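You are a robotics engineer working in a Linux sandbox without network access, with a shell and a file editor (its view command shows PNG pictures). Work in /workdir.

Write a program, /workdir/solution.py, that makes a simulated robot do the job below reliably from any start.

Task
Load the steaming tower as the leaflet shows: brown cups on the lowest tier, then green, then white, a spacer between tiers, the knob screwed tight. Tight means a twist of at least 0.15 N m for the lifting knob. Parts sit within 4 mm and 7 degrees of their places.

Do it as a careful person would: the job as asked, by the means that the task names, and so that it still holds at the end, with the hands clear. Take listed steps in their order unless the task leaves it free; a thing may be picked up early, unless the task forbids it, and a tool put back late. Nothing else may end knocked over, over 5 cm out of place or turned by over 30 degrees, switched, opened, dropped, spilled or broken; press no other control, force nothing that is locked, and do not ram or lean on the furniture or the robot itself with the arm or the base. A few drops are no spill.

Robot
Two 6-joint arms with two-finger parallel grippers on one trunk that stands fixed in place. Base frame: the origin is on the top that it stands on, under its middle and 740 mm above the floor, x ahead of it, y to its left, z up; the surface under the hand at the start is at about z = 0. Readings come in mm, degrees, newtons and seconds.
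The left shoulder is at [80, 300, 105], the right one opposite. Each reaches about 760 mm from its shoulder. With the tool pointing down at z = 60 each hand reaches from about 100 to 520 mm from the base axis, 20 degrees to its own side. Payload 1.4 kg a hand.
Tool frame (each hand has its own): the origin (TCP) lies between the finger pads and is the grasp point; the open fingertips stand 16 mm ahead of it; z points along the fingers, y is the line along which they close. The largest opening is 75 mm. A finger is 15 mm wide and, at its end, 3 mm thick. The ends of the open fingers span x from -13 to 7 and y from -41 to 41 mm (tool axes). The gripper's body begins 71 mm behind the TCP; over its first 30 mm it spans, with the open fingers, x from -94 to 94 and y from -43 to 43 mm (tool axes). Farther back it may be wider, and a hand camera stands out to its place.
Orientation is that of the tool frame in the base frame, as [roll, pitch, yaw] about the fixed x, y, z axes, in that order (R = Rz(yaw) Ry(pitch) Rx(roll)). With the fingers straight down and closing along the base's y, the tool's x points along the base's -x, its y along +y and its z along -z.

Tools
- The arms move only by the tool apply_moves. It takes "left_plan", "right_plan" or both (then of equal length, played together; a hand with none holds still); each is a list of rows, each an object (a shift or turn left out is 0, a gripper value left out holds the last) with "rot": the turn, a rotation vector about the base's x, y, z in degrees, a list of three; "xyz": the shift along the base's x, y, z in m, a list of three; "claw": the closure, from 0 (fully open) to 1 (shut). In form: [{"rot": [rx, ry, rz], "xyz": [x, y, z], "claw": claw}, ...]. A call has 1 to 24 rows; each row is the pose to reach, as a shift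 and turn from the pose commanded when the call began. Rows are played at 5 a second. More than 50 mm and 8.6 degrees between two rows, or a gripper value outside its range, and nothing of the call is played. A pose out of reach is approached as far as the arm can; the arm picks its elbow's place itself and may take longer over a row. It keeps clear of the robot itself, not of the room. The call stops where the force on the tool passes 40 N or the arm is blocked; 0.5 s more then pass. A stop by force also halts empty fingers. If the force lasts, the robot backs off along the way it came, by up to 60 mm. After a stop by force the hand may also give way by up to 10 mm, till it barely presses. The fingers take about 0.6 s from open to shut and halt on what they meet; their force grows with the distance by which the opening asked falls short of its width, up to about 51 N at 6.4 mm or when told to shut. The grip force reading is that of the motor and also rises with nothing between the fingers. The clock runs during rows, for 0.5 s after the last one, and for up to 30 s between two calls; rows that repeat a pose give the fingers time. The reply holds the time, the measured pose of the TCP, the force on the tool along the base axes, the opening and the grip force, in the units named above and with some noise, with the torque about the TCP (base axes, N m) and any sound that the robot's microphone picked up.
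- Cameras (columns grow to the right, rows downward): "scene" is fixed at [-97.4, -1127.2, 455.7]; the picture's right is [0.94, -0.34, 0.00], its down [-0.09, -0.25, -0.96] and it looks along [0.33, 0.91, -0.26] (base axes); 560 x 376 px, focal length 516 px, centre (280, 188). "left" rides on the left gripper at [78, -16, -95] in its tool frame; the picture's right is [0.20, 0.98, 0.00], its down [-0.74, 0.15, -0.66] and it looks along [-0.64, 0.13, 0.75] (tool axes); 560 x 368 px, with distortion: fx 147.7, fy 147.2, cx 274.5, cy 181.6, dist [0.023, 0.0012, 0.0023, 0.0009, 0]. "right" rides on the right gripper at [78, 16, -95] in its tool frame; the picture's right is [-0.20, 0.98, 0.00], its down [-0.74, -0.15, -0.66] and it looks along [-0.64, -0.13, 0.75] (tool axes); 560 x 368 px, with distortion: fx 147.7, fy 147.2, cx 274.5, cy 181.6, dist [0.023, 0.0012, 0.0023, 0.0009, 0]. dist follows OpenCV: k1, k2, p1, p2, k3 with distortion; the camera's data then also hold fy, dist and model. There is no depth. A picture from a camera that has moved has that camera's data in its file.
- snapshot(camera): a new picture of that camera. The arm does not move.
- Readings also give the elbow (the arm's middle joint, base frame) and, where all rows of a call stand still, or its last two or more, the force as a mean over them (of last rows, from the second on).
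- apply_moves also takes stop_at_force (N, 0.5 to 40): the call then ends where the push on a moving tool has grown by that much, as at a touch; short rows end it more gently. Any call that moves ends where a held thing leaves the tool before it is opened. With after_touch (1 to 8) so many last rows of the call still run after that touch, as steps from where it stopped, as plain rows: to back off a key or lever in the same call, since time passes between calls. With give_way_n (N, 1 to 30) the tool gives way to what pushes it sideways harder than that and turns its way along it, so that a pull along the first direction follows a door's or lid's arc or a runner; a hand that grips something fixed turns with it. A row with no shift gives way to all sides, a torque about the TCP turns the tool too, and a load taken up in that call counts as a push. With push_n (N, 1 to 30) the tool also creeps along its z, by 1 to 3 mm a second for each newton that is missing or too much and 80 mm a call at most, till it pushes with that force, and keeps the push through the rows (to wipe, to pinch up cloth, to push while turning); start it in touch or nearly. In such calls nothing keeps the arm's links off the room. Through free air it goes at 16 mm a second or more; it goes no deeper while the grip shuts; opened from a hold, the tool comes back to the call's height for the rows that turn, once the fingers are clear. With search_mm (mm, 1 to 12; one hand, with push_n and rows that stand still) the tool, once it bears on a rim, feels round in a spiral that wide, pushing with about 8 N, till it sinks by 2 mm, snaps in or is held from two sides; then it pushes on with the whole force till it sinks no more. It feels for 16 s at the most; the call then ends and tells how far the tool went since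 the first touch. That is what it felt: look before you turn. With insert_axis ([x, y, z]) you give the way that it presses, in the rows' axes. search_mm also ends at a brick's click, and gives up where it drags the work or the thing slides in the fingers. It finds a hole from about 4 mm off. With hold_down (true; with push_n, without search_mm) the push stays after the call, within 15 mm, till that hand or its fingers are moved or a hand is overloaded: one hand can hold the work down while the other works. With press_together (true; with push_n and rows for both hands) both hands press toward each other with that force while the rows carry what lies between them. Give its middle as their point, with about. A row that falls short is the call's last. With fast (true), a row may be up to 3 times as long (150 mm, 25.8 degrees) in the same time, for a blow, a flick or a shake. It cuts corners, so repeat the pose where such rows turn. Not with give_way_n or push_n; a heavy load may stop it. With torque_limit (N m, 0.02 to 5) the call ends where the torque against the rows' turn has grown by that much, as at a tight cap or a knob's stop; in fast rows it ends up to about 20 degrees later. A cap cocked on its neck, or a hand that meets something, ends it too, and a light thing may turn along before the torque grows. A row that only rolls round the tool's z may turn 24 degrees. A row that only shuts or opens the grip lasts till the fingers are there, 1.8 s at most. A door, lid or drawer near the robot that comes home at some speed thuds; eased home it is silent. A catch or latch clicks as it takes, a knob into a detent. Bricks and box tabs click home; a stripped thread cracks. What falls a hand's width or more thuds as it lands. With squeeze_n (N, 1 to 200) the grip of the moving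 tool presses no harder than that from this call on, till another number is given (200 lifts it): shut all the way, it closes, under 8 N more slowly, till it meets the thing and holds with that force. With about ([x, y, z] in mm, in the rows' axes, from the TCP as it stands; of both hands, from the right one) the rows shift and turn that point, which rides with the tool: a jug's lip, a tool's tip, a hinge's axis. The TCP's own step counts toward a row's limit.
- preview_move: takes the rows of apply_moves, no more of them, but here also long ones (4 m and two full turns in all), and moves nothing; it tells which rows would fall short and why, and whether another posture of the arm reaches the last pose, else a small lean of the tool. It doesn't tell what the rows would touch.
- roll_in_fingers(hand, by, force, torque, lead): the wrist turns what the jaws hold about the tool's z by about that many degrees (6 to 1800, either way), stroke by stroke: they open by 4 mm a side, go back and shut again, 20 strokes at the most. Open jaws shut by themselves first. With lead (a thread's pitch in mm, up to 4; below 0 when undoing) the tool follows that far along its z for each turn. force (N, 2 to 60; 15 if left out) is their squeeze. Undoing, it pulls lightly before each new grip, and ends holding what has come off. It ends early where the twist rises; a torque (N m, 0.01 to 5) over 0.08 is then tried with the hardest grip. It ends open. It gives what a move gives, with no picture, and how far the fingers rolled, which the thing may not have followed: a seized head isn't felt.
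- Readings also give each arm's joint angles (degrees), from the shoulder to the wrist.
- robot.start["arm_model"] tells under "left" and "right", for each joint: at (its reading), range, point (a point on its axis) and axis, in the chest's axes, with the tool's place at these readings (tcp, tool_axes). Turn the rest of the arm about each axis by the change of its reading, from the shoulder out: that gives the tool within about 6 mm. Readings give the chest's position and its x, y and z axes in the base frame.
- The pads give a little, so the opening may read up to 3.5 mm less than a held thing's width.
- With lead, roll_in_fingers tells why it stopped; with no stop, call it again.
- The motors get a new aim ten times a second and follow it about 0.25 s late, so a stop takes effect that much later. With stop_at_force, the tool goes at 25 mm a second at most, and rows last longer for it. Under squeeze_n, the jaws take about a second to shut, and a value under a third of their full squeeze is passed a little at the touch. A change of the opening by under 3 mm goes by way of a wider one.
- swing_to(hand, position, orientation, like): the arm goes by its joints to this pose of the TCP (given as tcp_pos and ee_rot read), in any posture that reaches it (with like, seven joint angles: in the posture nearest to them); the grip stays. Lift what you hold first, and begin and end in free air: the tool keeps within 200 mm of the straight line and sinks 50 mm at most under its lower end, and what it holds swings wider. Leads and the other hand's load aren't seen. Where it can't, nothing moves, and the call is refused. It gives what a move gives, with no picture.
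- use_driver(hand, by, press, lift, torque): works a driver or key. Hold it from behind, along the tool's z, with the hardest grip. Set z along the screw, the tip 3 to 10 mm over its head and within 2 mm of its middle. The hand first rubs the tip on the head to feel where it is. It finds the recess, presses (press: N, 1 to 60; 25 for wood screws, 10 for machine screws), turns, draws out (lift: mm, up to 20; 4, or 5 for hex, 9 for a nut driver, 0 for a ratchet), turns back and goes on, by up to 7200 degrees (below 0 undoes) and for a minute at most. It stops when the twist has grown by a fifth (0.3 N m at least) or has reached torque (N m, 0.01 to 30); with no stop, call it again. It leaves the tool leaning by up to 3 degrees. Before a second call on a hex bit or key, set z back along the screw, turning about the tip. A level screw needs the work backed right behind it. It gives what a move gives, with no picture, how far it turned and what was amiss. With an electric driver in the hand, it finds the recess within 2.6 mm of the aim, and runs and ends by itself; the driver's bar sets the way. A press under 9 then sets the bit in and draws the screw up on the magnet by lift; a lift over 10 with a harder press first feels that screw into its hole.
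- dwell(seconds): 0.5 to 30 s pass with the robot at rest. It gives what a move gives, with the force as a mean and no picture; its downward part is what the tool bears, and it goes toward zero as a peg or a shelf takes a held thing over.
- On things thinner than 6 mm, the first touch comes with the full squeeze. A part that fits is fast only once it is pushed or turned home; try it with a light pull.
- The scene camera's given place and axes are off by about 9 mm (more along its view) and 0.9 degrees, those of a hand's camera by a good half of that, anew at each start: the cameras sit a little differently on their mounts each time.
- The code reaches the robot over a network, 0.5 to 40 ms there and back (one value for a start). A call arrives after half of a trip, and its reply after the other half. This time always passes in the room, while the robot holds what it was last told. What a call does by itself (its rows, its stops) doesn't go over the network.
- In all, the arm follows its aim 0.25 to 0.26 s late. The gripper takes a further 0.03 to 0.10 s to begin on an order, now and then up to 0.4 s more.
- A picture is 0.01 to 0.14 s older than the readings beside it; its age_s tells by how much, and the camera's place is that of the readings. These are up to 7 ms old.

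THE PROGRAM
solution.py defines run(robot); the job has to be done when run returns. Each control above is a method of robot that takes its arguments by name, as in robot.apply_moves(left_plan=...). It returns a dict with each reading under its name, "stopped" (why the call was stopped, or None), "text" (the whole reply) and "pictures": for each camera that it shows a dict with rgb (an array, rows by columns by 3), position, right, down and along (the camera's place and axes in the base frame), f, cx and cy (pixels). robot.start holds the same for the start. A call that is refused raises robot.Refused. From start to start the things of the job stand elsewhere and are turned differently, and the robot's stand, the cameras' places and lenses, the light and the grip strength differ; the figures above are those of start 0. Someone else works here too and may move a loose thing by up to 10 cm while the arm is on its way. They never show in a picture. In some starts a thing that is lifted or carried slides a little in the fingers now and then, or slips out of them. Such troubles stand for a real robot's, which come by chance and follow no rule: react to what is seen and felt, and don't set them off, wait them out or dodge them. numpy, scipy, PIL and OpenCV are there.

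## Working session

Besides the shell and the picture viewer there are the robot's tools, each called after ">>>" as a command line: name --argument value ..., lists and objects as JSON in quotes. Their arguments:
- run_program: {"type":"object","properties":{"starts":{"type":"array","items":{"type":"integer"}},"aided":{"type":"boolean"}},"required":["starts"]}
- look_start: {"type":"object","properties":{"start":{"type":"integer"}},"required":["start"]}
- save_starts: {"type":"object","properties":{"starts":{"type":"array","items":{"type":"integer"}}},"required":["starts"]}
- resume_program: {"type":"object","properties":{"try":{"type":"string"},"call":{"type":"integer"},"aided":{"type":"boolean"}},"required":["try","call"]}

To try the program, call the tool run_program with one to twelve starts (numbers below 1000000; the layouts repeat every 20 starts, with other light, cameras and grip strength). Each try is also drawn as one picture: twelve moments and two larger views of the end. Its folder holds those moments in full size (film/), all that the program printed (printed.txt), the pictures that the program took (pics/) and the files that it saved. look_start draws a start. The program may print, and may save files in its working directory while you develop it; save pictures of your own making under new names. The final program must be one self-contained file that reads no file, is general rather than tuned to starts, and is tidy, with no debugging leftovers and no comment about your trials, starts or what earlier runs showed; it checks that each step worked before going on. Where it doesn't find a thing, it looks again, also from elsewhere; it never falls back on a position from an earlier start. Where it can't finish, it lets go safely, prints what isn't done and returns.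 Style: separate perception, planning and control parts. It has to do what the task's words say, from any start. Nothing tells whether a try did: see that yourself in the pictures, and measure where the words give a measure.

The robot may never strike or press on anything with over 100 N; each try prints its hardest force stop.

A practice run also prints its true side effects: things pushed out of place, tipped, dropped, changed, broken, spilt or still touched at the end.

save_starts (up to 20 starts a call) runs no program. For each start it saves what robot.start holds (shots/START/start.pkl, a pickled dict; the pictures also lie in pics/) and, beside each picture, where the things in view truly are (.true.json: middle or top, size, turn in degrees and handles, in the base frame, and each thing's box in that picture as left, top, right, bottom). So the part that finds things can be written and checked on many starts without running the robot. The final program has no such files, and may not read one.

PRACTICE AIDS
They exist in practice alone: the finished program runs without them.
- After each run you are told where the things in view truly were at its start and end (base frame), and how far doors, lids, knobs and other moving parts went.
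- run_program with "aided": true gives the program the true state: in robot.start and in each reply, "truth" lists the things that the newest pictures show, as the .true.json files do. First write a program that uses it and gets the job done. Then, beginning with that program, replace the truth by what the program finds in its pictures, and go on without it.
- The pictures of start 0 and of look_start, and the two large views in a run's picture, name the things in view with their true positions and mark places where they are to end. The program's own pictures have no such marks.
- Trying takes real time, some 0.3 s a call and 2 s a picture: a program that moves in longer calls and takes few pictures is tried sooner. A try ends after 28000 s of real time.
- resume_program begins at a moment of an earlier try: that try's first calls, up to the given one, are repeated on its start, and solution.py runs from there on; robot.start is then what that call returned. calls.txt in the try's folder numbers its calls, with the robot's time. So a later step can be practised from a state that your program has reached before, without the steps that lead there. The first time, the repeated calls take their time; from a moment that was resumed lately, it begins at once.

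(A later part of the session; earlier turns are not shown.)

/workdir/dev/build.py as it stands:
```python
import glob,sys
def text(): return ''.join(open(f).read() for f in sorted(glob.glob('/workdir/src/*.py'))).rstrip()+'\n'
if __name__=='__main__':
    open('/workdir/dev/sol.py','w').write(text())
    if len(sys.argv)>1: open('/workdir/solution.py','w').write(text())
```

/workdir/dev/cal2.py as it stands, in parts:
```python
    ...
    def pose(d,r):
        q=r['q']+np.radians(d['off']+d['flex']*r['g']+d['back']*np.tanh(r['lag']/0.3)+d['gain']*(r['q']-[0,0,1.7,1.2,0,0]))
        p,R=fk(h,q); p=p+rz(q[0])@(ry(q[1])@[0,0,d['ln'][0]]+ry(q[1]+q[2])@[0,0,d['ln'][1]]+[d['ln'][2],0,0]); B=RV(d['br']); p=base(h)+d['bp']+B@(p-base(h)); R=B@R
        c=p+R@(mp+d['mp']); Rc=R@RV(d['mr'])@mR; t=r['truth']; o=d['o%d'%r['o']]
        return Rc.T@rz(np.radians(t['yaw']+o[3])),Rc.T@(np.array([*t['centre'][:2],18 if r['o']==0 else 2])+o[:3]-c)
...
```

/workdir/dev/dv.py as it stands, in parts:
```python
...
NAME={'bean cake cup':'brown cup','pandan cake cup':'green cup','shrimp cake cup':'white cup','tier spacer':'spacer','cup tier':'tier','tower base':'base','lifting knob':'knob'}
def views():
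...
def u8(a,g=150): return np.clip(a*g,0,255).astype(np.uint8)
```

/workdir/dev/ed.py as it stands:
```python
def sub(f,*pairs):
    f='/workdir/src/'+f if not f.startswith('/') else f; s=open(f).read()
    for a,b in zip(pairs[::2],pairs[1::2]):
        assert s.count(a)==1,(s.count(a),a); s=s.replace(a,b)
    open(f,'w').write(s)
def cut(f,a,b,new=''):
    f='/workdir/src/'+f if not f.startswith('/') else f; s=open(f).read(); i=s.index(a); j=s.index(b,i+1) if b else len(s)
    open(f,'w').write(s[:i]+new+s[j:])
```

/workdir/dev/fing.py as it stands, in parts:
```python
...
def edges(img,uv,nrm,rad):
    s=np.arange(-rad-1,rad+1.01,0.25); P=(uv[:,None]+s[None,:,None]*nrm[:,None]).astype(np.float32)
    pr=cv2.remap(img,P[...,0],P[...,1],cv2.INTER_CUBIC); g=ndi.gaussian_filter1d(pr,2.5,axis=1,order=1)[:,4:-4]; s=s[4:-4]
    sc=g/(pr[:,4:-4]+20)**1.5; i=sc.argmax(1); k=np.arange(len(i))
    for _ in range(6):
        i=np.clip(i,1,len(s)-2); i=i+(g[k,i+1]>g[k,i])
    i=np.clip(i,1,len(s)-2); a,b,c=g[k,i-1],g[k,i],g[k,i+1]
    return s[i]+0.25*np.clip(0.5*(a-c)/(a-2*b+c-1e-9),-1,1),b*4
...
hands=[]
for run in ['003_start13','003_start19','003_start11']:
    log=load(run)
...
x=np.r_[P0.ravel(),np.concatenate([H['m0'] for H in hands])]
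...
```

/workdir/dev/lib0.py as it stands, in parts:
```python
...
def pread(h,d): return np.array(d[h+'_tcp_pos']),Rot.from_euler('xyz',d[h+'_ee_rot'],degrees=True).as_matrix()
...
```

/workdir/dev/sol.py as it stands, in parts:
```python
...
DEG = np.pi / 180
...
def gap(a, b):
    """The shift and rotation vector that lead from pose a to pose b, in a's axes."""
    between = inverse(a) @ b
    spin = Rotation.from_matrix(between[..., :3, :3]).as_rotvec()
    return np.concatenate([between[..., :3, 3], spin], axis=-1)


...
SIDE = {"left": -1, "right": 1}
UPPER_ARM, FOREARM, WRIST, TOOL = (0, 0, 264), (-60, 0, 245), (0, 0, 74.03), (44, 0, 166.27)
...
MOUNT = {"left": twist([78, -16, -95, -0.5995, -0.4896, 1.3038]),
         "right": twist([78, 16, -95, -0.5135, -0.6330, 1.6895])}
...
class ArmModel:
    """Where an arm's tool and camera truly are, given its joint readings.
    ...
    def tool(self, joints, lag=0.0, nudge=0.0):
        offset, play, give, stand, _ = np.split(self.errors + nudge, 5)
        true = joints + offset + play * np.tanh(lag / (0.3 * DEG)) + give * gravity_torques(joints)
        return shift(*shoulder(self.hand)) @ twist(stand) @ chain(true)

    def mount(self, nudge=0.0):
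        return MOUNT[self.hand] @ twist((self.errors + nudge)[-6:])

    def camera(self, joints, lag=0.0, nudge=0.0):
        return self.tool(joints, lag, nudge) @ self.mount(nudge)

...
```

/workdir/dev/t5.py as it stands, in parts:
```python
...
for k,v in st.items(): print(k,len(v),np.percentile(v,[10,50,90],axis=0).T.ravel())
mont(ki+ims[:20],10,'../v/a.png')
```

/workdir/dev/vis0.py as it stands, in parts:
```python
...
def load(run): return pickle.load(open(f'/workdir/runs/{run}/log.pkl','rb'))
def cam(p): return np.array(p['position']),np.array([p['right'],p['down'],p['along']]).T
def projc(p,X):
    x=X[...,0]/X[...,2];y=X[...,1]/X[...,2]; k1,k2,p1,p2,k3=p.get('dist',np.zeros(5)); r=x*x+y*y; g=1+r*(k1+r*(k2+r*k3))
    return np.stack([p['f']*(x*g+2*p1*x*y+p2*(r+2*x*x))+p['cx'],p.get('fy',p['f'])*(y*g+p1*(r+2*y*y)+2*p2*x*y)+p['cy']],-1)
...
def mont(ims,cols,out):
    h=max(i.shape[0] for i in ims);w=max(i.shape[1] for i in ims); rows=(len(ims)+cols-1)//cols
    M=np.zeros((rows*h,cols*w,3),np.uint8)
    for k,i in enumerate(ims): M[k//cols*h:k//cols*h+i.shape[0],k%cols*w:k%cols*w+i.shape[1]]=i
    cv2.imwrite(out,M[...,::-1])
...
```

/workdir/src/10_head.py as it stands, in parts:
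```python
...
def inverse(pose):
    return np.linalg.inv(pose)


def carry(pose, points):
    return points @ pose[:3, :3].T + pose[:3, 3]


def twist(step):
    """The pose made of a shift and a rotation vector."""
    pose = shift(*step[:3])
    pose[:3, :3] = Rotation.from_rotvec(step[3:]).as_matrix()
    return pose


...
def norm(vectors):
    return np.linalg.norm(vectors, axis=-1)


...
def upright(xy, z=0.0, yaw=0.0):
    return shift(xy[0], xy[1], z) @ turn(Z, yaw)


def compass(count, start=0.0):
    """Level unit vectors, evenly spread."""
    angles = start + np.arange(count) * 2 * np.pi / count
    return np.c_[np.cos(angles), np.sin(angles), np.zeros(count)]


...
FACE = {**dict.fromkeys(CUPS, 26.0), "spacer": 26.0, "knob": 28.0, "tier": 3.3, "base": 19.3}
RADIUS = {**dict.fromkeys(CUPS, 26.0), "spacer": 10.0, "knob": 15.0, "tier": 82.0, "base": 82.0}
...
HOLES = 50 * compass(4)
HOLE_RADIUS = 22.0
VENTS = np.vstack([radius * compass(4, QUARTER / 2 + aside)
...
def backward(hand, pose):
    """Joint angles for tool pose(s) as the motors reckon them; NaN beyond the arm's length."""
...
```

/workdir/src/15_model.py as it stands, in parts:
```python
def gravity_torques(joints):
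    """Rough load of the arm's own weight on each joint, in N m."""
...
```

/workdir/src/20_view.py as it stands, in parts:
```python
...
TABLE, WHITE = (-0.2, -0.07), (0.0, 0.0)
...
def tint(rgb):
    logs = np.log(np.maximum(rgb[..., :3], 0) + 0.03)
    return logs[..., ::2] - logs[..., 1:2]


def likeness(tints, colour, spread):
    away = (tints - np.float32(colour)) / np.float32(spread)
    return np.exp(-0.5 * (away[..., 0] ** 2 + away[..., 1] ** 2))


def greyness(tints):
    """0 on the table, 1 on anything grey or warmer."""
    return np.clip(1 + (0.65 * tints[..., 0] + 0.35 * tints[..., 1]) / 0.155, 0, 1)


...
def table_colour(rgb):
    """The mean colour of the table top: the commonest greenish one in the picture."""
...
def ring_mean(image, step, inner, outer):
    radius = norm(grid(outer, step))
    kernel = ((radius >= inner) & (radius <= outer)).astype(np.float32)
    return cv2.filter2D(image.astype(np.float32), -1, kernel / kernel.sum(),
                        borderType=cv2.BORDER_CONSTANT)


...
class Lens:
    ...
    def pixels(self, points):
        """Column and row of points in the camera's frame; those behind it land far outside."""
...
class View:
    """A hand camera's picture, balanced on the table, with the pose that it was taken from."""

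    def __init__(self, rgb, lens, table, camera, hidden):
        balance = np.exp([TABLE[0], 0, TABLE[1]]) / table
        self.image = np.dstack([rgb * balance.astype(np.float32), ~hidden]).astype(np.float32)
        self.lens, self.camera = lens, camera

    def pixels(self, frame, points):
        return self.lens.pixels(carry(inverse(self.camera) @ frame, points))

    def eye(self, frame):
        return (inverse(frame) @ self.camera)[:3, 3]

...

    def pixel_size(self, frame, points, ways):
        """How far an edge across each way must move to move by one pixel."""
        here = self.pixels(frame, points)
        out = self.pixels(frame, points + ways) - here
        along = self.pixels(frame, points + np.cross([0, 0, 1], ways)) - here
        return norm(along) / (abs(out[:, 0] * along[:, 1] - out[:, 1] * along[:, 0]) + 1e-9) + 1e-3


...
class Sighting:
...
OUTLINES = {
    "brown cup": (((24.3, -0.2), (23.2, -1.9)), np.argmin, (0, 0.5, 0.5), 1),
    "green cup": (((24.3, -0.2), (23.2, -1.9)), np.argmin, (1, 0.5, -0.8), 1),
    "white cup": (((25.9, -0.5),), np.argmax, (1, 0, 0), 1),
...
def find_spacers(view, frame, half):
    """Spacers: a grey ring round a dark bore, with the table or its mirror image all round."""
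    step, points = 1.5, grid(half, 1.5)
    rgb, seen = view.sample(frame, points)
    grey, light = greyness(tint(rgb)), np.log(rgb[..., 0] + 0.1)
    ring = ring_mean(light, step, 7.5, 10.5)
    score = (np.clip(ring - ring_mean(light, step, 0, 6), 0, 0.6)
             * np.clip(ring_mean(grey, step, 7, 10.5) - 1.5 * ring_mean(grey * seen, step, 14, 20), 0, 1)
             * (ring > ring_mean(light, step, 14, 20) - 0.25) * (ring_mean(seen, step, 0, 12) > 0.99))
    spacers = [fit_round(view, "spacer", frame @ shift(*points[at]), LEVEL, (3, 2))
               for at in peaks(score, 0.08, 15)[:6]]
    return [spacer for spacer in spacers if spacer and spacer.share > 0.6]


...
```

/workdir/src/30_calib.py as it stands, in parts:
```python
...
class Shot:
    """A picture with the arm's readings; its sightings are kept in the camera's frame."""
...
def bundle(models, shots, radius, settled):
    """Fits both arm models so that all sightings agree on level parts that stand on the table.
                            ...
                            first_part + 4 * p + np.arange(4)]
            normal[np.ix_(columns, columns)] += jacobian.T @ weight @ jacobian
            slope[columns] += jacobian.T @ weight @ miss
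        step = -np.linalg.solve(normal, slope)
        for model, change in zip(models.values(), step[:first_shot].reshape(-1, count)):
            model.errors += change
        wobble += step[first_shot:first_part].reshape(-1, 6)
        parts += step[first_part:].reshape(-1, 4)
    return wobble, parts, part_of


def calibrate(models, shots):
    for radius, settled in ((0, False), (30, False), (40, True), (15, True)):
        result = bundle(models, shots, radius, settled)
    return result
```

View /workdir/v/a.png

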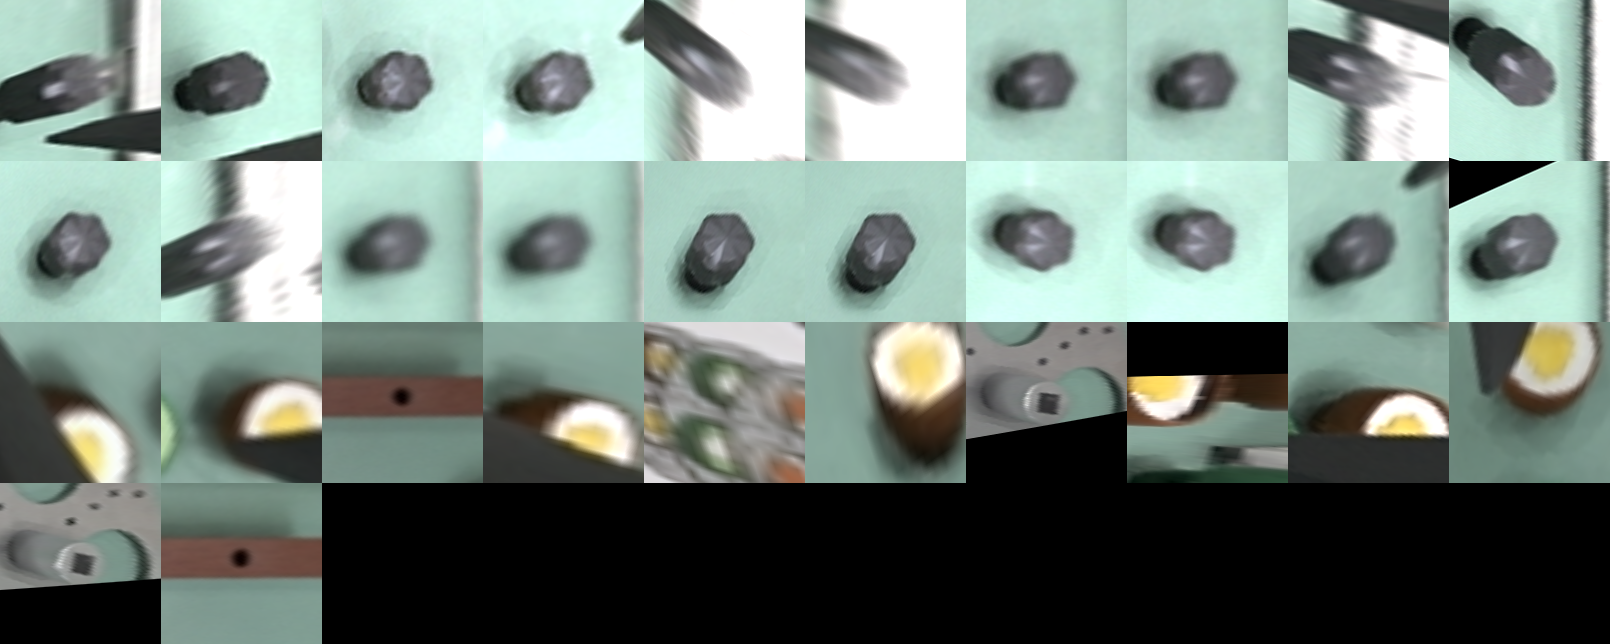

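```bash
cd /workdir/dev; python - <<'E'
from ed import *
sub('20_view.py','"brown cup": (((24.3, -0.2), (23.2, -1.9))','"brown cup": (((24.1, -0.3), (23.0, -2.1))','"green cup": (((24.3, -0.2), (23.2, -1.9))','"green cup": (((24.0, -0.4), (22.85, -2.3))',
'''    grey, light = greyness(tint(rgb)), np.log(rgb[..., 0] + 0.1)
''','''    tints, light = tint(rgb), np.log(rgb[..., 0] + 0.1)
    grey, warm = greyness(tints), tints[..., 0] > 0.07
''','ring_mean(grey, step, 7, 10.5) -','ring_mean(grey - 2 * warm, step, 7, 10.5) -')
E
python build.py; python t1.py >/dev/null; python t2.py >/dev/null; python t4.py | tail -2; cat > t6.py <<'E'
from dv import *
from fing0 import edges
hands=[]
for run,M,V,al in views():
    for h in SIDE:
        S=[v for v in V if v.h==h and v.tag=='survey']; lens=S[0].lens
        hands.append(dict(h=h,m0=M[h].errors[-6:],ims=[(np.mean([v.rgb for v in S],0).mean(2).astype(np.float32),75.05)],w=1))
for run in ['003_start13','003_start19','003_start11']:
    log=vis0.load(run)
    for h in SIDE:
        S=np.mean([e['pics'][h]['rgb'] for e in log if e['kind']=='snap' and e['cam']==h and e['tag']!='claw'],0)
        ims=[(S.mean(2).astype(np.float32),75.05)]+[(e['pics'][h]['rgb'].mean(2).astype(np.float32),e['read'][h+'_width']) for e in log if e['kind']=='snap' and e['cam']==h and e['tag']=='claw']
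        hands.append(dict(h=h,m0=np.zeros(6),ims=ims,w=0.05))
pickle.dump((hands,lens),open('hands.pkl','wb'))
P0=np.array([[(7,-24.4,-55),(7,-7.9,-15.6),(6.6,-3,12),(4.5,-1.1,14),(-4,-0.7,13.5),(-16,-0.5,-1.8),(-48,-2.9,-36.6)],[(7.2,20.4,-52.5),(6.9,5.2,-15.4),(6.9,0.5,11.3),(4.5,-0.7,13.7),(-5.8,-0.7,13.8),(-18.7,-0.7,-0.6),(-46.9,1.2,-31.5)]])+[0,1,1.5]
seg=[(k,t) for k,n in enumerate([10,10,1,3,6,10]) for t in (np.arange(n)+1)/(n+1)]
K=np.array([s[0] for s in seg]);T=np.array([s[1] for s in seg])[:,None]; SC=np.array([1,1,1,DEG,DEG,DEG])
def pts(P,H,m,w,dt=0):
    X=P[:,K]*(1-T-dt)+P[:,K+1]*(T+dt); X=X+np.array([[[0,-w/2,0]],[[0,w/2,0]]])
    return lens.pixels(carry(inverse(MOUNT[H['h']]@twist(m*SC)),X*[1,-SIDE[H['h']],1]))
n0=P0.size; x=np.r_[P0.ravel(),np.concatenate([H['m0']/SC for H in hands])]
for rad in (10,7,4,3,2,1.5):
    obs=[];P=x[:n0].reshape(P0.shape)
    for i,H in enumerate(hands):
        m=x[n0+6*i:][:6]
        for im,w in H['ims']:
            uv=pts(P,H,m,w); t=pts(P,H,m,w,.01)-uv; t/=np.linalg.norm(t,axis=-1,keepdims=True); n=np.stack([t[...,1],-t[...,0]],-1)*np.array([1,-1])[:,None,None]*-SIDE[H['h']]
            use=np.ones((2,len(K)),bool)
            if w<60: use[0,K>=4]=False
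            if w<10: use[:,K>=3]=False
            uv=uv.reshape(-1,2);n=n.reshape(-1,2); s,g=edges(im,uv,n,rad); obs.append((i,w,uv+s[:,None]*n,n,use.ravel()&(g>8)))
    def f(x):
        P=x[:n0].reshape(P0.shape); o=[(P-P0).ravel()*0.03, (P[0,:3]*[1,-1,1]-P[1,:3]).ravel()*.3,P[:,3,2]-16]
        for i,H in enumerate(hands): o.append((x[n0+6*i:][:6]-H['m0']/SC)*[.4,.4,.3,1.5,1.5,1.5]*H['w'])
        for i,w,uv,n,use in obs: o.append(((pts(P,hands[i],x[n0+6*i:][:6],w).reshape(-1,2)-uv)*n).sum(1)[use])
        return np.concatenate(o)
    r=least_squares(f,x,loss='soft_l1',f_scale=rad/5,max_nfev=12); x=r.x; print(rad,np.percentile(abs(r.fun[n0+11+156:]),[50,90,98]))
P=x[:n0].reshape(P0.shape); print(P.round(1).tolist())
D=np.array([gap(np.eye(4),MOUNT[H['h']]@twist(H['m0'])@inverse(MOUNT[H['h']]@twist(x[n0+6*i:][:6]*SC)))/SC for i,H in enumerate(hands[:20])])
for k in (0,1): print(D[k::2].mean(0),D[k::2].std(0))
ims=[]
for i,j in ((0,0),(23,2)):
    H=hands[i]; im,w=H['ims'][j]; im=cv2.resize(cv2.cvtColor(u8(np.sqrt(im/255),280),cv2.COLOR_GRAY2RGB),None,fx=3,fy=3,interpolation=cv2.INTER_CUBIC)
    for u in pts(P,H,x[n0+6*i:][:6],w).reshape(-1,2): cv2.circle(im,tuple((u*3+1).round().astype(int)),1,(255,0,0),-1)
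    ims.append(im[400:,400:1300])
mont(ims,2,'../v/a.png')
E
sed -n '2,10p' fing.py > fing0.py; sed -i '1i import numpy as np,cv2\nfrom scipy import ndimage as ndi' fing0.py; sed -i '/^mp,mR/d' fing0.py; python t6.py
```

```text
[-0.    0.3   0.07 -0.56 -0.12 -0.21  0.12  0.03  0.01  0.02  0.11  0.04 -0.    0.04  0.05  0.1   0.    0.   -1.7  -0.02 -0.9  -0.03 -0.92 -0.   -0.07  1.43 -0.01 -0.01  0.12  0.09]
[0.29 0.4  0.2  1.92 1.19 2.31 0.03 0.03 0.02 0.03 0.03 0.03 0.   0.01 0.05 0.05 0.   0.   8.45 1.97 1.62 0.1  0.37 0.05 2.74 2.12 4.83 0.31 0.2  0.21]
10 [0.14 0.56 2.64]
7 [0.11 0.42 0.66]
4 [0.11 0.43 0.74]
3 [0.11 0.45 0.99]
2 [0.11 0.42 0.83]
1.5 [0.13 0.54 1.  ]
[[[7.8, -22.7, -52.3], [8.0, -9.9, -22.9], [2.2, -1.1, 14.4], [10.5, 0.2, 16.0], [-3.7, 0.0, 12.2], [-16.4, -0.0, -1.2], [-46.1, -2.1, -33.4]], [[6.7, 22.5, -52.4], [8.1, 11.4, -29.9], [2.6, 1.3, 14.3], [-5.0, -2.0, 16.0], [-5.1, 0.1, 15.4], [-18.4, -0.0, 0.3], [-44.8, 1.8, -29.0]]]
[-0.14 -0.03  0.24 -0.02  0.   -0.03] [0.25 0.3  1.26 0.15 0.06 0.13]
[ 0.19 -0.25 -0.27 -0.03 -0.01  0.09] [0.34 0.17 0.74 0.04 0.05 0.08]
```

View /workdir/v/a.png

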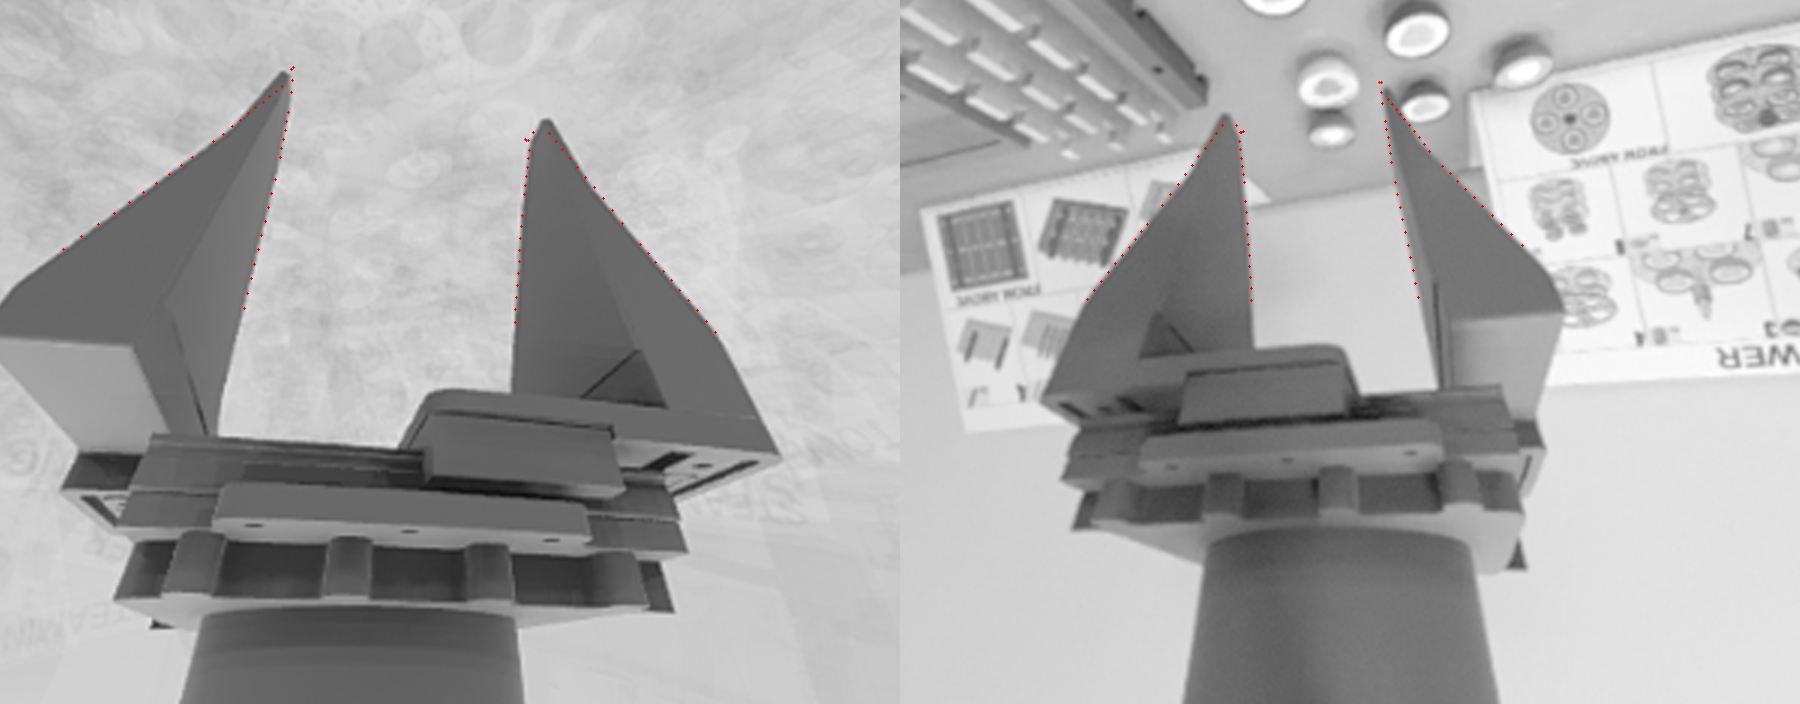

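```bash
cd /workdir/dev; cat >> ../src/15_model.py <<'E'

def box(xs, ys, zs):
    return np.array(list(itertools.product(xs, ys, zs)), float)


def hand_pieces(hand, opening):
    """Corners of the convex pieces of a hand in its tool frame; the camera's own come last."""
    half, side = opening / 2, SIDE[hand]
    neck = box((-30, 7.5), (0, 8), [-15])
    finger = [np.r_[box((-5, 5), (0, 3), [16]), neck], np.r_[neck, box((-75, 7.5), (0, 24), [-55])],
              box((-94, 7.5), (0, 24), (-57, -70))]
    pieces = [(piece + [0, half, 0]) * [1, way, 1] for way in (-1, 1) for piece in finger]
    pieces += [box((-94, 7.5), (-30, 30), (-59, -70)), box((-86, -2), (-46, 46), (-70, -98))]
    pieces += [np.vstack([31 * compass(12) + [-TOOL[0], 0, z] for z in (-98, -195)])]
    pieces += [carry(MOUNT[hand], box((-15, 15), (-15, 15), (-22, 2)))]
    pieces += [np.r_[box([-15], (-8, 8), (-112, -128)), box([85], 16 * side + np.r_[-8, 8], (-100, -116))]]
    return pieces

E
python build.py; cat > t7.py <<'E'
from dv import *
hands,lens=pickle.load(open('hands.pkl','rb')); ims=[]
def draw(im,f,h,w,s,n=99):
    im=cv2.resize(im,None,fx=s,fy=s,interpolation=cv2.INTER_CUBIC); o=im.copy()
    for P in hand_pieces(h,w)[:n]: cv2.polylines(im,[cv2.convexHull(((f(P)+.5)*s).astype(np.int32))],True,(255,0,0))
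    return im,o
H=hands[1]; im=cv2.cvtColor(u8(np.sqrt(H['ims'][0][0]/255),280),cv2.COLOR_GRAY2RGB)
ims.append(cv2.resize(draw(im,lambda P:lens.pixels(carry(inverse(MOUNT[H['h']]@twist(H['m0'])),P)),H['h'],75,2,9)[0][180:,280:836],(440,440)))
C=[]
for s in range(20):
    st=pickle.load(open(f'../shots/{s}/start.pkl','rb')); p=st['pictures']['scene']; c,R=vis0.cam(p)
    for h in SIDE:
        tp,tR=lib0.pread(h,st); X_=(tp+[0,0,80]-c)@R; uv=vis0.projc(p,X_); d=(tp-c)/norm(tp-c)
        if 40<uv[0]<520 and 40<uv[1]<330: C.append((p['f']/X_[2]*abs(d[1]),p,h,tp,tR,uv,p['f']/X_[2]))
C.sort(key=lambda a:-a[0])
for _,p,h,tp,tR,uv,k in C[:4]:
    c,R=vis0.cam(p); s=1.7/k
    for im in draw(u8(np.sqrt(p['rgb']/255),255),lambda P:vis0.projc(p,(P@tR.T+tp-c)@R),h,75,s): ims.append(cv2.getRectSubPix(im,(440,440),tuple(uv*s)))
mont(ims[:8],4,'../v/a.png')
E
python t7.py
```

```text
(no output)
```

View /workdir/v/a.png

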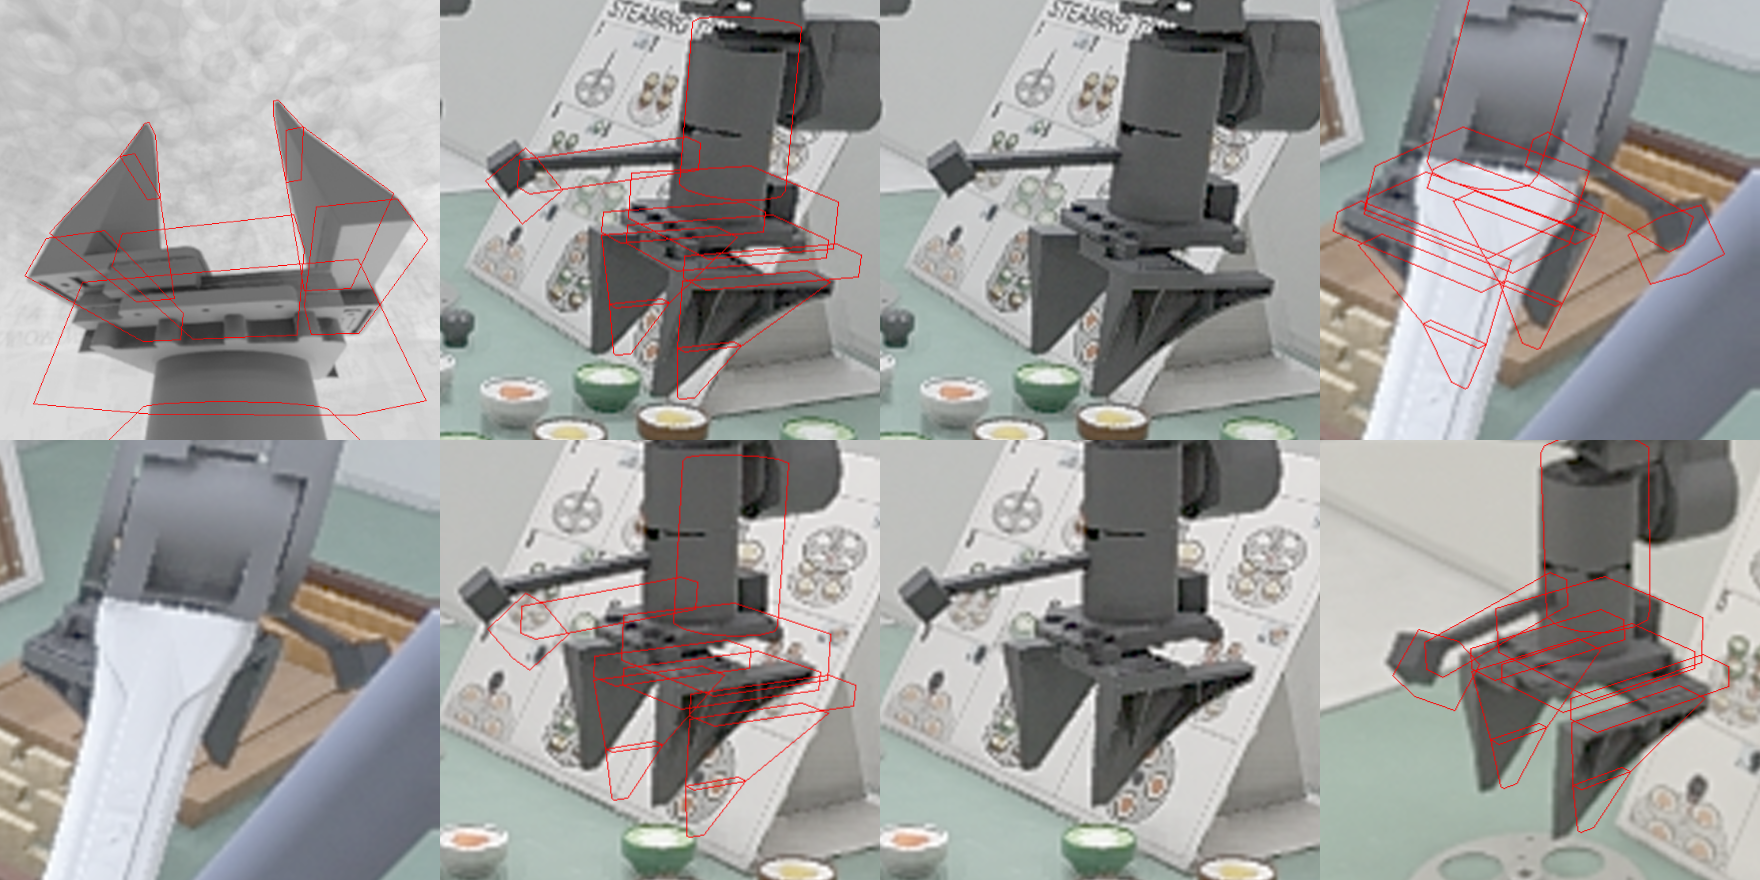

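```bash
cd /workdir/dev; python - <<'E'
from ed import *
sub('15_model.py','box((-94, 7.5), (-30, 30), (-59, -70)), box((-86, -2), (-46, 46), (-70, -98))','box((-94, 7.5), (-38, 38), (-61, -71)), box((-86, -2), (-46, 46), (-71, -90))',
'box((-15, 15), (-15, 15), (-22, 2))','box((-13, 13), (-13, 13), (-25, 0))','box([-15], (-8, 8), (-112, -128)), box([85], 16 * side + np.r_[-8, 8], (-100, -116))','box([-15], (-6, 6), (-112, -124)), box([85], 16 * side + np.r_[-6, 6], (-98, -110))')
E
python build.py; python - <<'E'
from dv import *
out=pickle.load(open('t1.pkl','rb')); R=[]
for run,V in out.items():
    for h in SIDE:
        S=[v for v in V if v['h']==h]; q=np.array([v['q'] for v in S]); lag=(q-np.array([v['qc'] for v in S]))/DEG; g=gravity_torques(q); row=[]
        log=vis0.load(run); mv=[e for e in log if e['kind'] in('move','swing') and e['hand']==h]
        def Q(p,R_): T=np.eye(4);T[:3,3]=p;T[:3,:3]=R_; return backward(h,T)
        q=np.array([Q(*lib0.pread(h,e['read'])) for e in mv]); qc=np.array([Q(*e['cmd'][h]) for e in mv]); d=np.diff(q,axis=0)/DEG; lag=((q-qc)/DEG)[1:]; g=gravity_torques(q)[1:]
        for j in range(6):
            m=abs(d[:,j])>1.5; s=np.sign(d[m,j]); A=np.c_[-s,-s*abs(g[m,j]),np.ones(m.sum()),g[m,j]]
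            if j!=1 and j!=2: A[:,[1,3]]=0
            if j==2: A[:,[1,3]]=0
            x=np.linalg.lstsq(A,lag[m,j],rcond=None)[0]; row.append(np.r_[x,np.std(A@x-lag[m,j])])
        R.append(row)
        if run[-2:] in('22',) and h=='right':
            for j in (1,2): print(np.c_[d[:,j],g[:,j],lag[:,j]][abs(d[:,j])>1].T)
R=np.array(R); print(R.mean(0)); print(R.std(0))
E
```

```text
[[  3.23  31.38 -26.08  -7.69  22.36  13.21 -23.01   9.59  -4.9   11.12 -23.42   9.92  27.21  17.38 -27.    10.35 -42.97]
 [  3.31   7.41   4.04   2.98   5.95   7.5    4.95   5.93   5.26   6.56   3.94   4.97   8.36  10.13   7.66   8.43   2.86]
 [ -0.41  -0.94   0.94   0.64  -0.75  -0.07   1.18  -0.96   1.26  -0.44   0.57  -1.13  -1.81  -1.53   1.37  -1.07  -0.01]]
[[ -2.05 -37.    32.93   4.52 -21.21   8.18  35.45 -44.01   5.9   12.09  32.9  -42.06 -35.99  -1.75  50.32 -50.19  50.02]
 [  4.57   4.45   4.55   4.53   4.54   4.38   4.87   4.55   4.54   4.35   4.9    4.57   4.45   4.38   4.93   4.43   4.5 ]
 [  0.99   1.21  -0.85  -0.93   1.39  -1.17  -1.36   1.01  -1.24  -1.11  -0.94   1.7    2.75   2.34  -0.79   1.13  -0.82]]
[[ 0.16  0.   -0.    0.    0.25]
 [ 0.75  0.04 -0.39  0.07  0.24]
 [ 0.92  0.    0.14  0.    0.39]
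 [ 0.89  0.    0.05  0.    0.27]
 [ 0.65  0.    0.04  0.    0.06]
 [ 0.83  0.    0.05  0.    0.23]]
[[0.08 0.   0.05 0.   0.04]
 [0.69 0.1  0.8  0.12 0.09]
 [0.2  0.   0.18 0.   0.12]
 [0.11 0.   0.07 0.   0.08]
 [0.11 0.   0.12 0.   0.12]
 [0.16 0.   0.15 0.   0.23]]
```

```bash
cd /workdir/dev; python - <<'E'
from ed import *
cut('30_calib.py','def calibrate',None,'''# Straight stretches of the fingers' outline as the left camera sees it, for shut jaws.
FINGER_EDGES = np.array([
    [[7.8, -22.7, -52.3], [8.0, -9.9, -22.9]], [[8.0, -9.9, -22.9], [2.2, -1.1, 14.4]],
    [[-3.7, 0.0, 12.2], [-16.4, 0.0, -1.2]], [[-16.4, 0.0, -1.2], [-46.1, -2.1, -33.4]],
    [[8.1, 11.4, -29.9], [6.7, 22.5, -52.4]], [[2.6, 1.3, 14.3], [8.1, 11.4, -29.9]],
    [[-18.4, 0.0, 0.3], [-5.1, 0.1, 15.4]], [[-44.8, 1.8, -29.0], [-18.4, 0.0, 0.3]]])


def fit_mount(model, lens, shots):
    """Finds how the camera sits on the hand from the open fingers' outline in its pictures."""
    grey = np.mean([shot.rgb.mean(2) for shot in shots], axis=0)
    ends = FINGER_EDGES + np.outer(np.repeat([-1, 1], 4), [0, shots[0].opening / 2, 0])[:, None]
    share = np.linspace(0.1, 0.9, 9)[:, None, None]
    points = (ends[:, 0] * (1 - share) + ends[:, 1] * share) * [1, -SIDE[model.hand], 1]
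    spread, errors = model.SPREAD[-6:], model.errors[-6:].copy()

    def pixels(errors):
        return lens.pixels(carry(inverse(MOUNT[model.hand] @ twist(errors)), points))

    for reach in (8, 4, 2):
        guess = pixels(errors)
        along = guess[-1] - guess[0]
        outward = along[:, ::-1] * [-1, 1] * SIDE[model.hand] / norm(along)[:, None]
        steps = np.arange(-reach, reach, 0.1)
        lines = guess + steps[:, None, None, None] * outward
        levels = ndimage.map_coordinates(grey, [lines[..., 1], lines[..., 0]])
        rise = ndimage.gaussian_filter1d(levels, 6, axis=0, order=1, mode="nearest")
        edge = guess + steps[(rise / (levels + 60)).argmax(0)][..., None] * outward
        fit = least_squares(lambda e: np.r_[((pixels(e) - edge) * outward).sum(2).ravel() / 0.5,
                                            3 * (e - model.errors[-6:]) / spread],
                            errors, loss="cauchy", x_scale=spread)
        errors = fit.x
    model.expected[-6:] = model.errors[-6:] = errors
    model.certainty[-6:, -6:] += inverse(inverse(fit.jac.T @ fit.jac) + np.diag((0.1 * spread) ** 2))


def calibrate(models, shots):
    for radius, settled in ((0, False), (30, False), (40, True), (15, True)):
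        bundle(models, shots, radius, settled)


class Room:
    """What stands fixed on and round the table: all space that no look at bare table went through."""

    CELL, CORNER, SHAPE = 8.0, np.array([-120.0, -880.0, 4.0]), (112, 221, 44)

    def __init__(self):
        self.unknown = np.ones(self.SHAPE, bool)
        self.cells = np.moveaxis(np.indices(self.SHAPE, np.float32), 0, -1) * self.CELL + self.CORNER
        self.distance = None

    def carve(self, view, parts):
        """Clears the space between the camera and the table or a known part."""
        tints = tint(cv2.blur(view.image, (3, 3)))
        clear = (likeness(tints, TABLE, (0.07, 0.05)) > 0.4).astype(np.uint8)
        for part in parts:
            view.paint(clear, part.pose, part.corners(5))
        clear = cv2.morphologyEx(clear, cv2.MORPH_OPEN, np.ones((5, 5))) * (view.image[..., 3] > 0)
        cells, eye = self.cells[self.unknown], view.camera[:3, 3]
        column, row = view.pixels(np.eye(4), cells).T
        passed = ndimage.map_coordinates(clear, [row, column], order=0) > 0
        self.unknown[self.unknown] = ~(passed & (eye[2] - cells[:, 2] > 0.35 * norm(cells - eye)))

    def finish(self):
        """Things stand on the table, so a column is empty above its lowest clear cell."""
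        solid = np.logical_and.accumulate(self.unknown, axis=2)
        self.solid = solid
        self.distance = (ndimage.distance_transform_edt(~solid) - 0.5) * self.CELL

    def clearance(self, points):
        index = np.moveaxis((points - self.CORNER) / self.CELL, -1, 0)
        return ndimage.map_coordinates(self.distance, index, order=1, mode="nearest")


@dataclass(eq=False)
class Part:
    kind: str
    pose: np.ndarray
    votes: int = 1
    seen_from: float = np.inf

    def cylinders(self):
        """Its solid shape as (radius, top) over the face."""
        return {"tier": ((82, 0), (HUB_RADIUS, HUB_TOP)),
                "base": ((82, 0), (HUB_RADIUS, COLLAR_TOP), (6.5, POST_TOP), (3, STUD_TOP)),
                }.get(self.kind, ((RADIUS[self.kind], 0),))

    def corners(self, margin=0.0):
        """Corners of convex pieces that enclose it."""
        return [np.vstack([(radius + margin) * compass(16) + [0, 0, z] for z in (-FACE[self.kind], top)])
                for radius, top in self.cylinders()]

''')
sub('30_calib.py','    return wobble, parts, part_of\n','')
sub('10_head.py','HOLE_RADIUS = 22.0','''HOLE_RADIUS, HUB_RADIUS = 22.0, 12.0
HUB_TOP, COLLAR_TOP, POST_TOP, STUD_TOP, SEATED_RIM = 13.7, 8.0, 95.0, 112.7, 14.0    # over a disc's face''')
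sub('20_view.py','''    def pixel_size(self''','''    def paint(self, mask, frame, pieces):
        """Marks in a mask where convex pieces, given by their corners, appear."""
        for corners in pieces:
            local = carry(inverse(self.camera) @ frame, corners)
            local = local[local[:, 2] > 0.2 * norm(local)]
            if len(local) > 2:
                cv2.fillConvexPoly(mask, cv2.convexHull(self.lens.pixels(local).round().astype(np.int32)), 1)

    def hide(self, frame, pieces, margin=1):
        mask = np.zeros(self.image.shape[:2], np.uint8)
        self.paint(mask, frame, pieces)
        self.image[cv2.dilate(mask, np.ones((2 * margin + 1,) * 2)) > 0, 3] = 0

    def pixel_size(self''','lens, table, camera, hidden):','lens, table, camera):','~hidden])','np.ones(rgb.shape[:2])])')
E
python build.py; cat > t8.py <<'E'
from dv import *
import time
out=pickle.load(open('t1.pkl','rb')); ref=pickle.load(open('t4.pkl','rb')); ims=[]; SC=np.array([1,1,1,DEG,DEG,DEG])
for run in list(out)[:6]:
    log=vis0.load(run); S=[e for h in SIDE for e in log if e['kind']=='snap' and e['cam']==h]; lens=Lens(S[0]['pics']['left'])
    shots=[Shot(v['h'],e['pics'][v['h']]['rgb'],v['q'],v['q']-v['qc'],75,[Sighting(s.kind,inverse(v['cam'])@s.pose,s.information,s.share) for s in v['S']]) for v,e in zip(out[run],S) if v['tag']=='survey']
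    M={h:ArmModel(h) for h in SIDE}; calibrate(M,shots)
    for h in SIDE:
        a=M[h].mount(); fit_mount(M[h],lens,[s for s in shots if s.hand==h]); print(run,h,gap(inverse(a),inverse(M[h].mount()))/SC)
    calibrate(M,shots); room=Room(); t0=time.time()
    parts=[Part(NAME[t['name']],upright(t['centre'],FACE[NAME[t['name']]])) for t in S[-1]['truth']]
    d=np.mean([(M[s.hand].camera(s.joints,s.lag)-ref[run][0][s.hand].camera(s.joints,s.lag))[:3,3] for s in shots],0)
    for p in parts: p.pose[:2,3]+=d[:2]
    for s in shots:
        v=View(s.rgb,lens,np.median([table_colour(x.rgb) for x in shots if x.hand==s.hand],0),M[s.hand].camera(s.joints,s.lag)); v.hide(M[s.hand].tool(s.joints,s.lag),hand_pieces(s.hand,75)[:-2]); room.carve(v,parts)
    room.finish(); print(d,time.time()-t0); H=room.solid.sum(2)*8
    im=cv2.applyColorMap(u8(H,1.6),cv2.COLORMAP_JET)[...,::-1].copy(); im[H==0]=230; im=cv2.resize(im,None,fx=4,fy=4,interpolation=cv2.INTER_NEAREST)
    for p in parts: cv2.circle(im,tuple((((p.pose[:3,3]-room.CORNER)/8+.5)*4)[1::-1].astype(int)),int(RADIUS[p.kind]/2),(0,0,0))
    for c in ((60,300,0),(60,-300,0),(0,0,0)): cv2.circle(im,tuple((((c-room.CORNER)/8+.5)*4)[1::-1].astype(int)),25,(255,255,255))
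    ims.append(im[::-1,::-1])
mont(ims,2,'../v/a.png')
E
python t8.py
```

```text
006_start20 left [ 0.48  0.29 -0.59 -0.09  0.04  0.04]
006_start20 right [ 0.94 -0.06  3.08 -0.15  0.06  0.12]
[-9.4  -0.09  0.07] 3.5882723331451416
006_start22 left [ 0.07 -0.69 -0.1   0.2   0.01 -0.19]
006_start22 right [ 0.47 -0.03 -0.26 -0.11  0.02  0.07]
[ 4.52 -2.61  0.02] 3.5457499027252197
006_start24 left [ 0.42 -0.22  2.46  0.03  0.06 -0.02]
006_start24 right [ 0.46 -0.03  1.01  0.05  0.09 -0.04]
[7.57 1.06 0.53] 3.5121049880981445
006_start26 left [ 0.12 -0.4   0.84  0.08  0.06 -0.04]
006_start26 right [ 1.11  0.24  0.06 -0.09  0.07  0.04]
[7.92 0.61 0.12] 3.223541021347046
006_start27 left [ 0.1   0.17  0.22  0.08 -0.01 -0.06]
006_start27 right [ 0.31 -0.21  3.57 -0.03  0.06 -0.  ]
[-0.93  2.48 -0.04] 3.3658478260040283
006_start28 left [ 0.31 -0.11 -0.3   0.1   0.01 -0.11]
006_start28 right [ 0.45 -0.31  3.25 -0.09  0.07  0.04]
[ 4.67  2.06 -0.14] 3.3019933700561523
```

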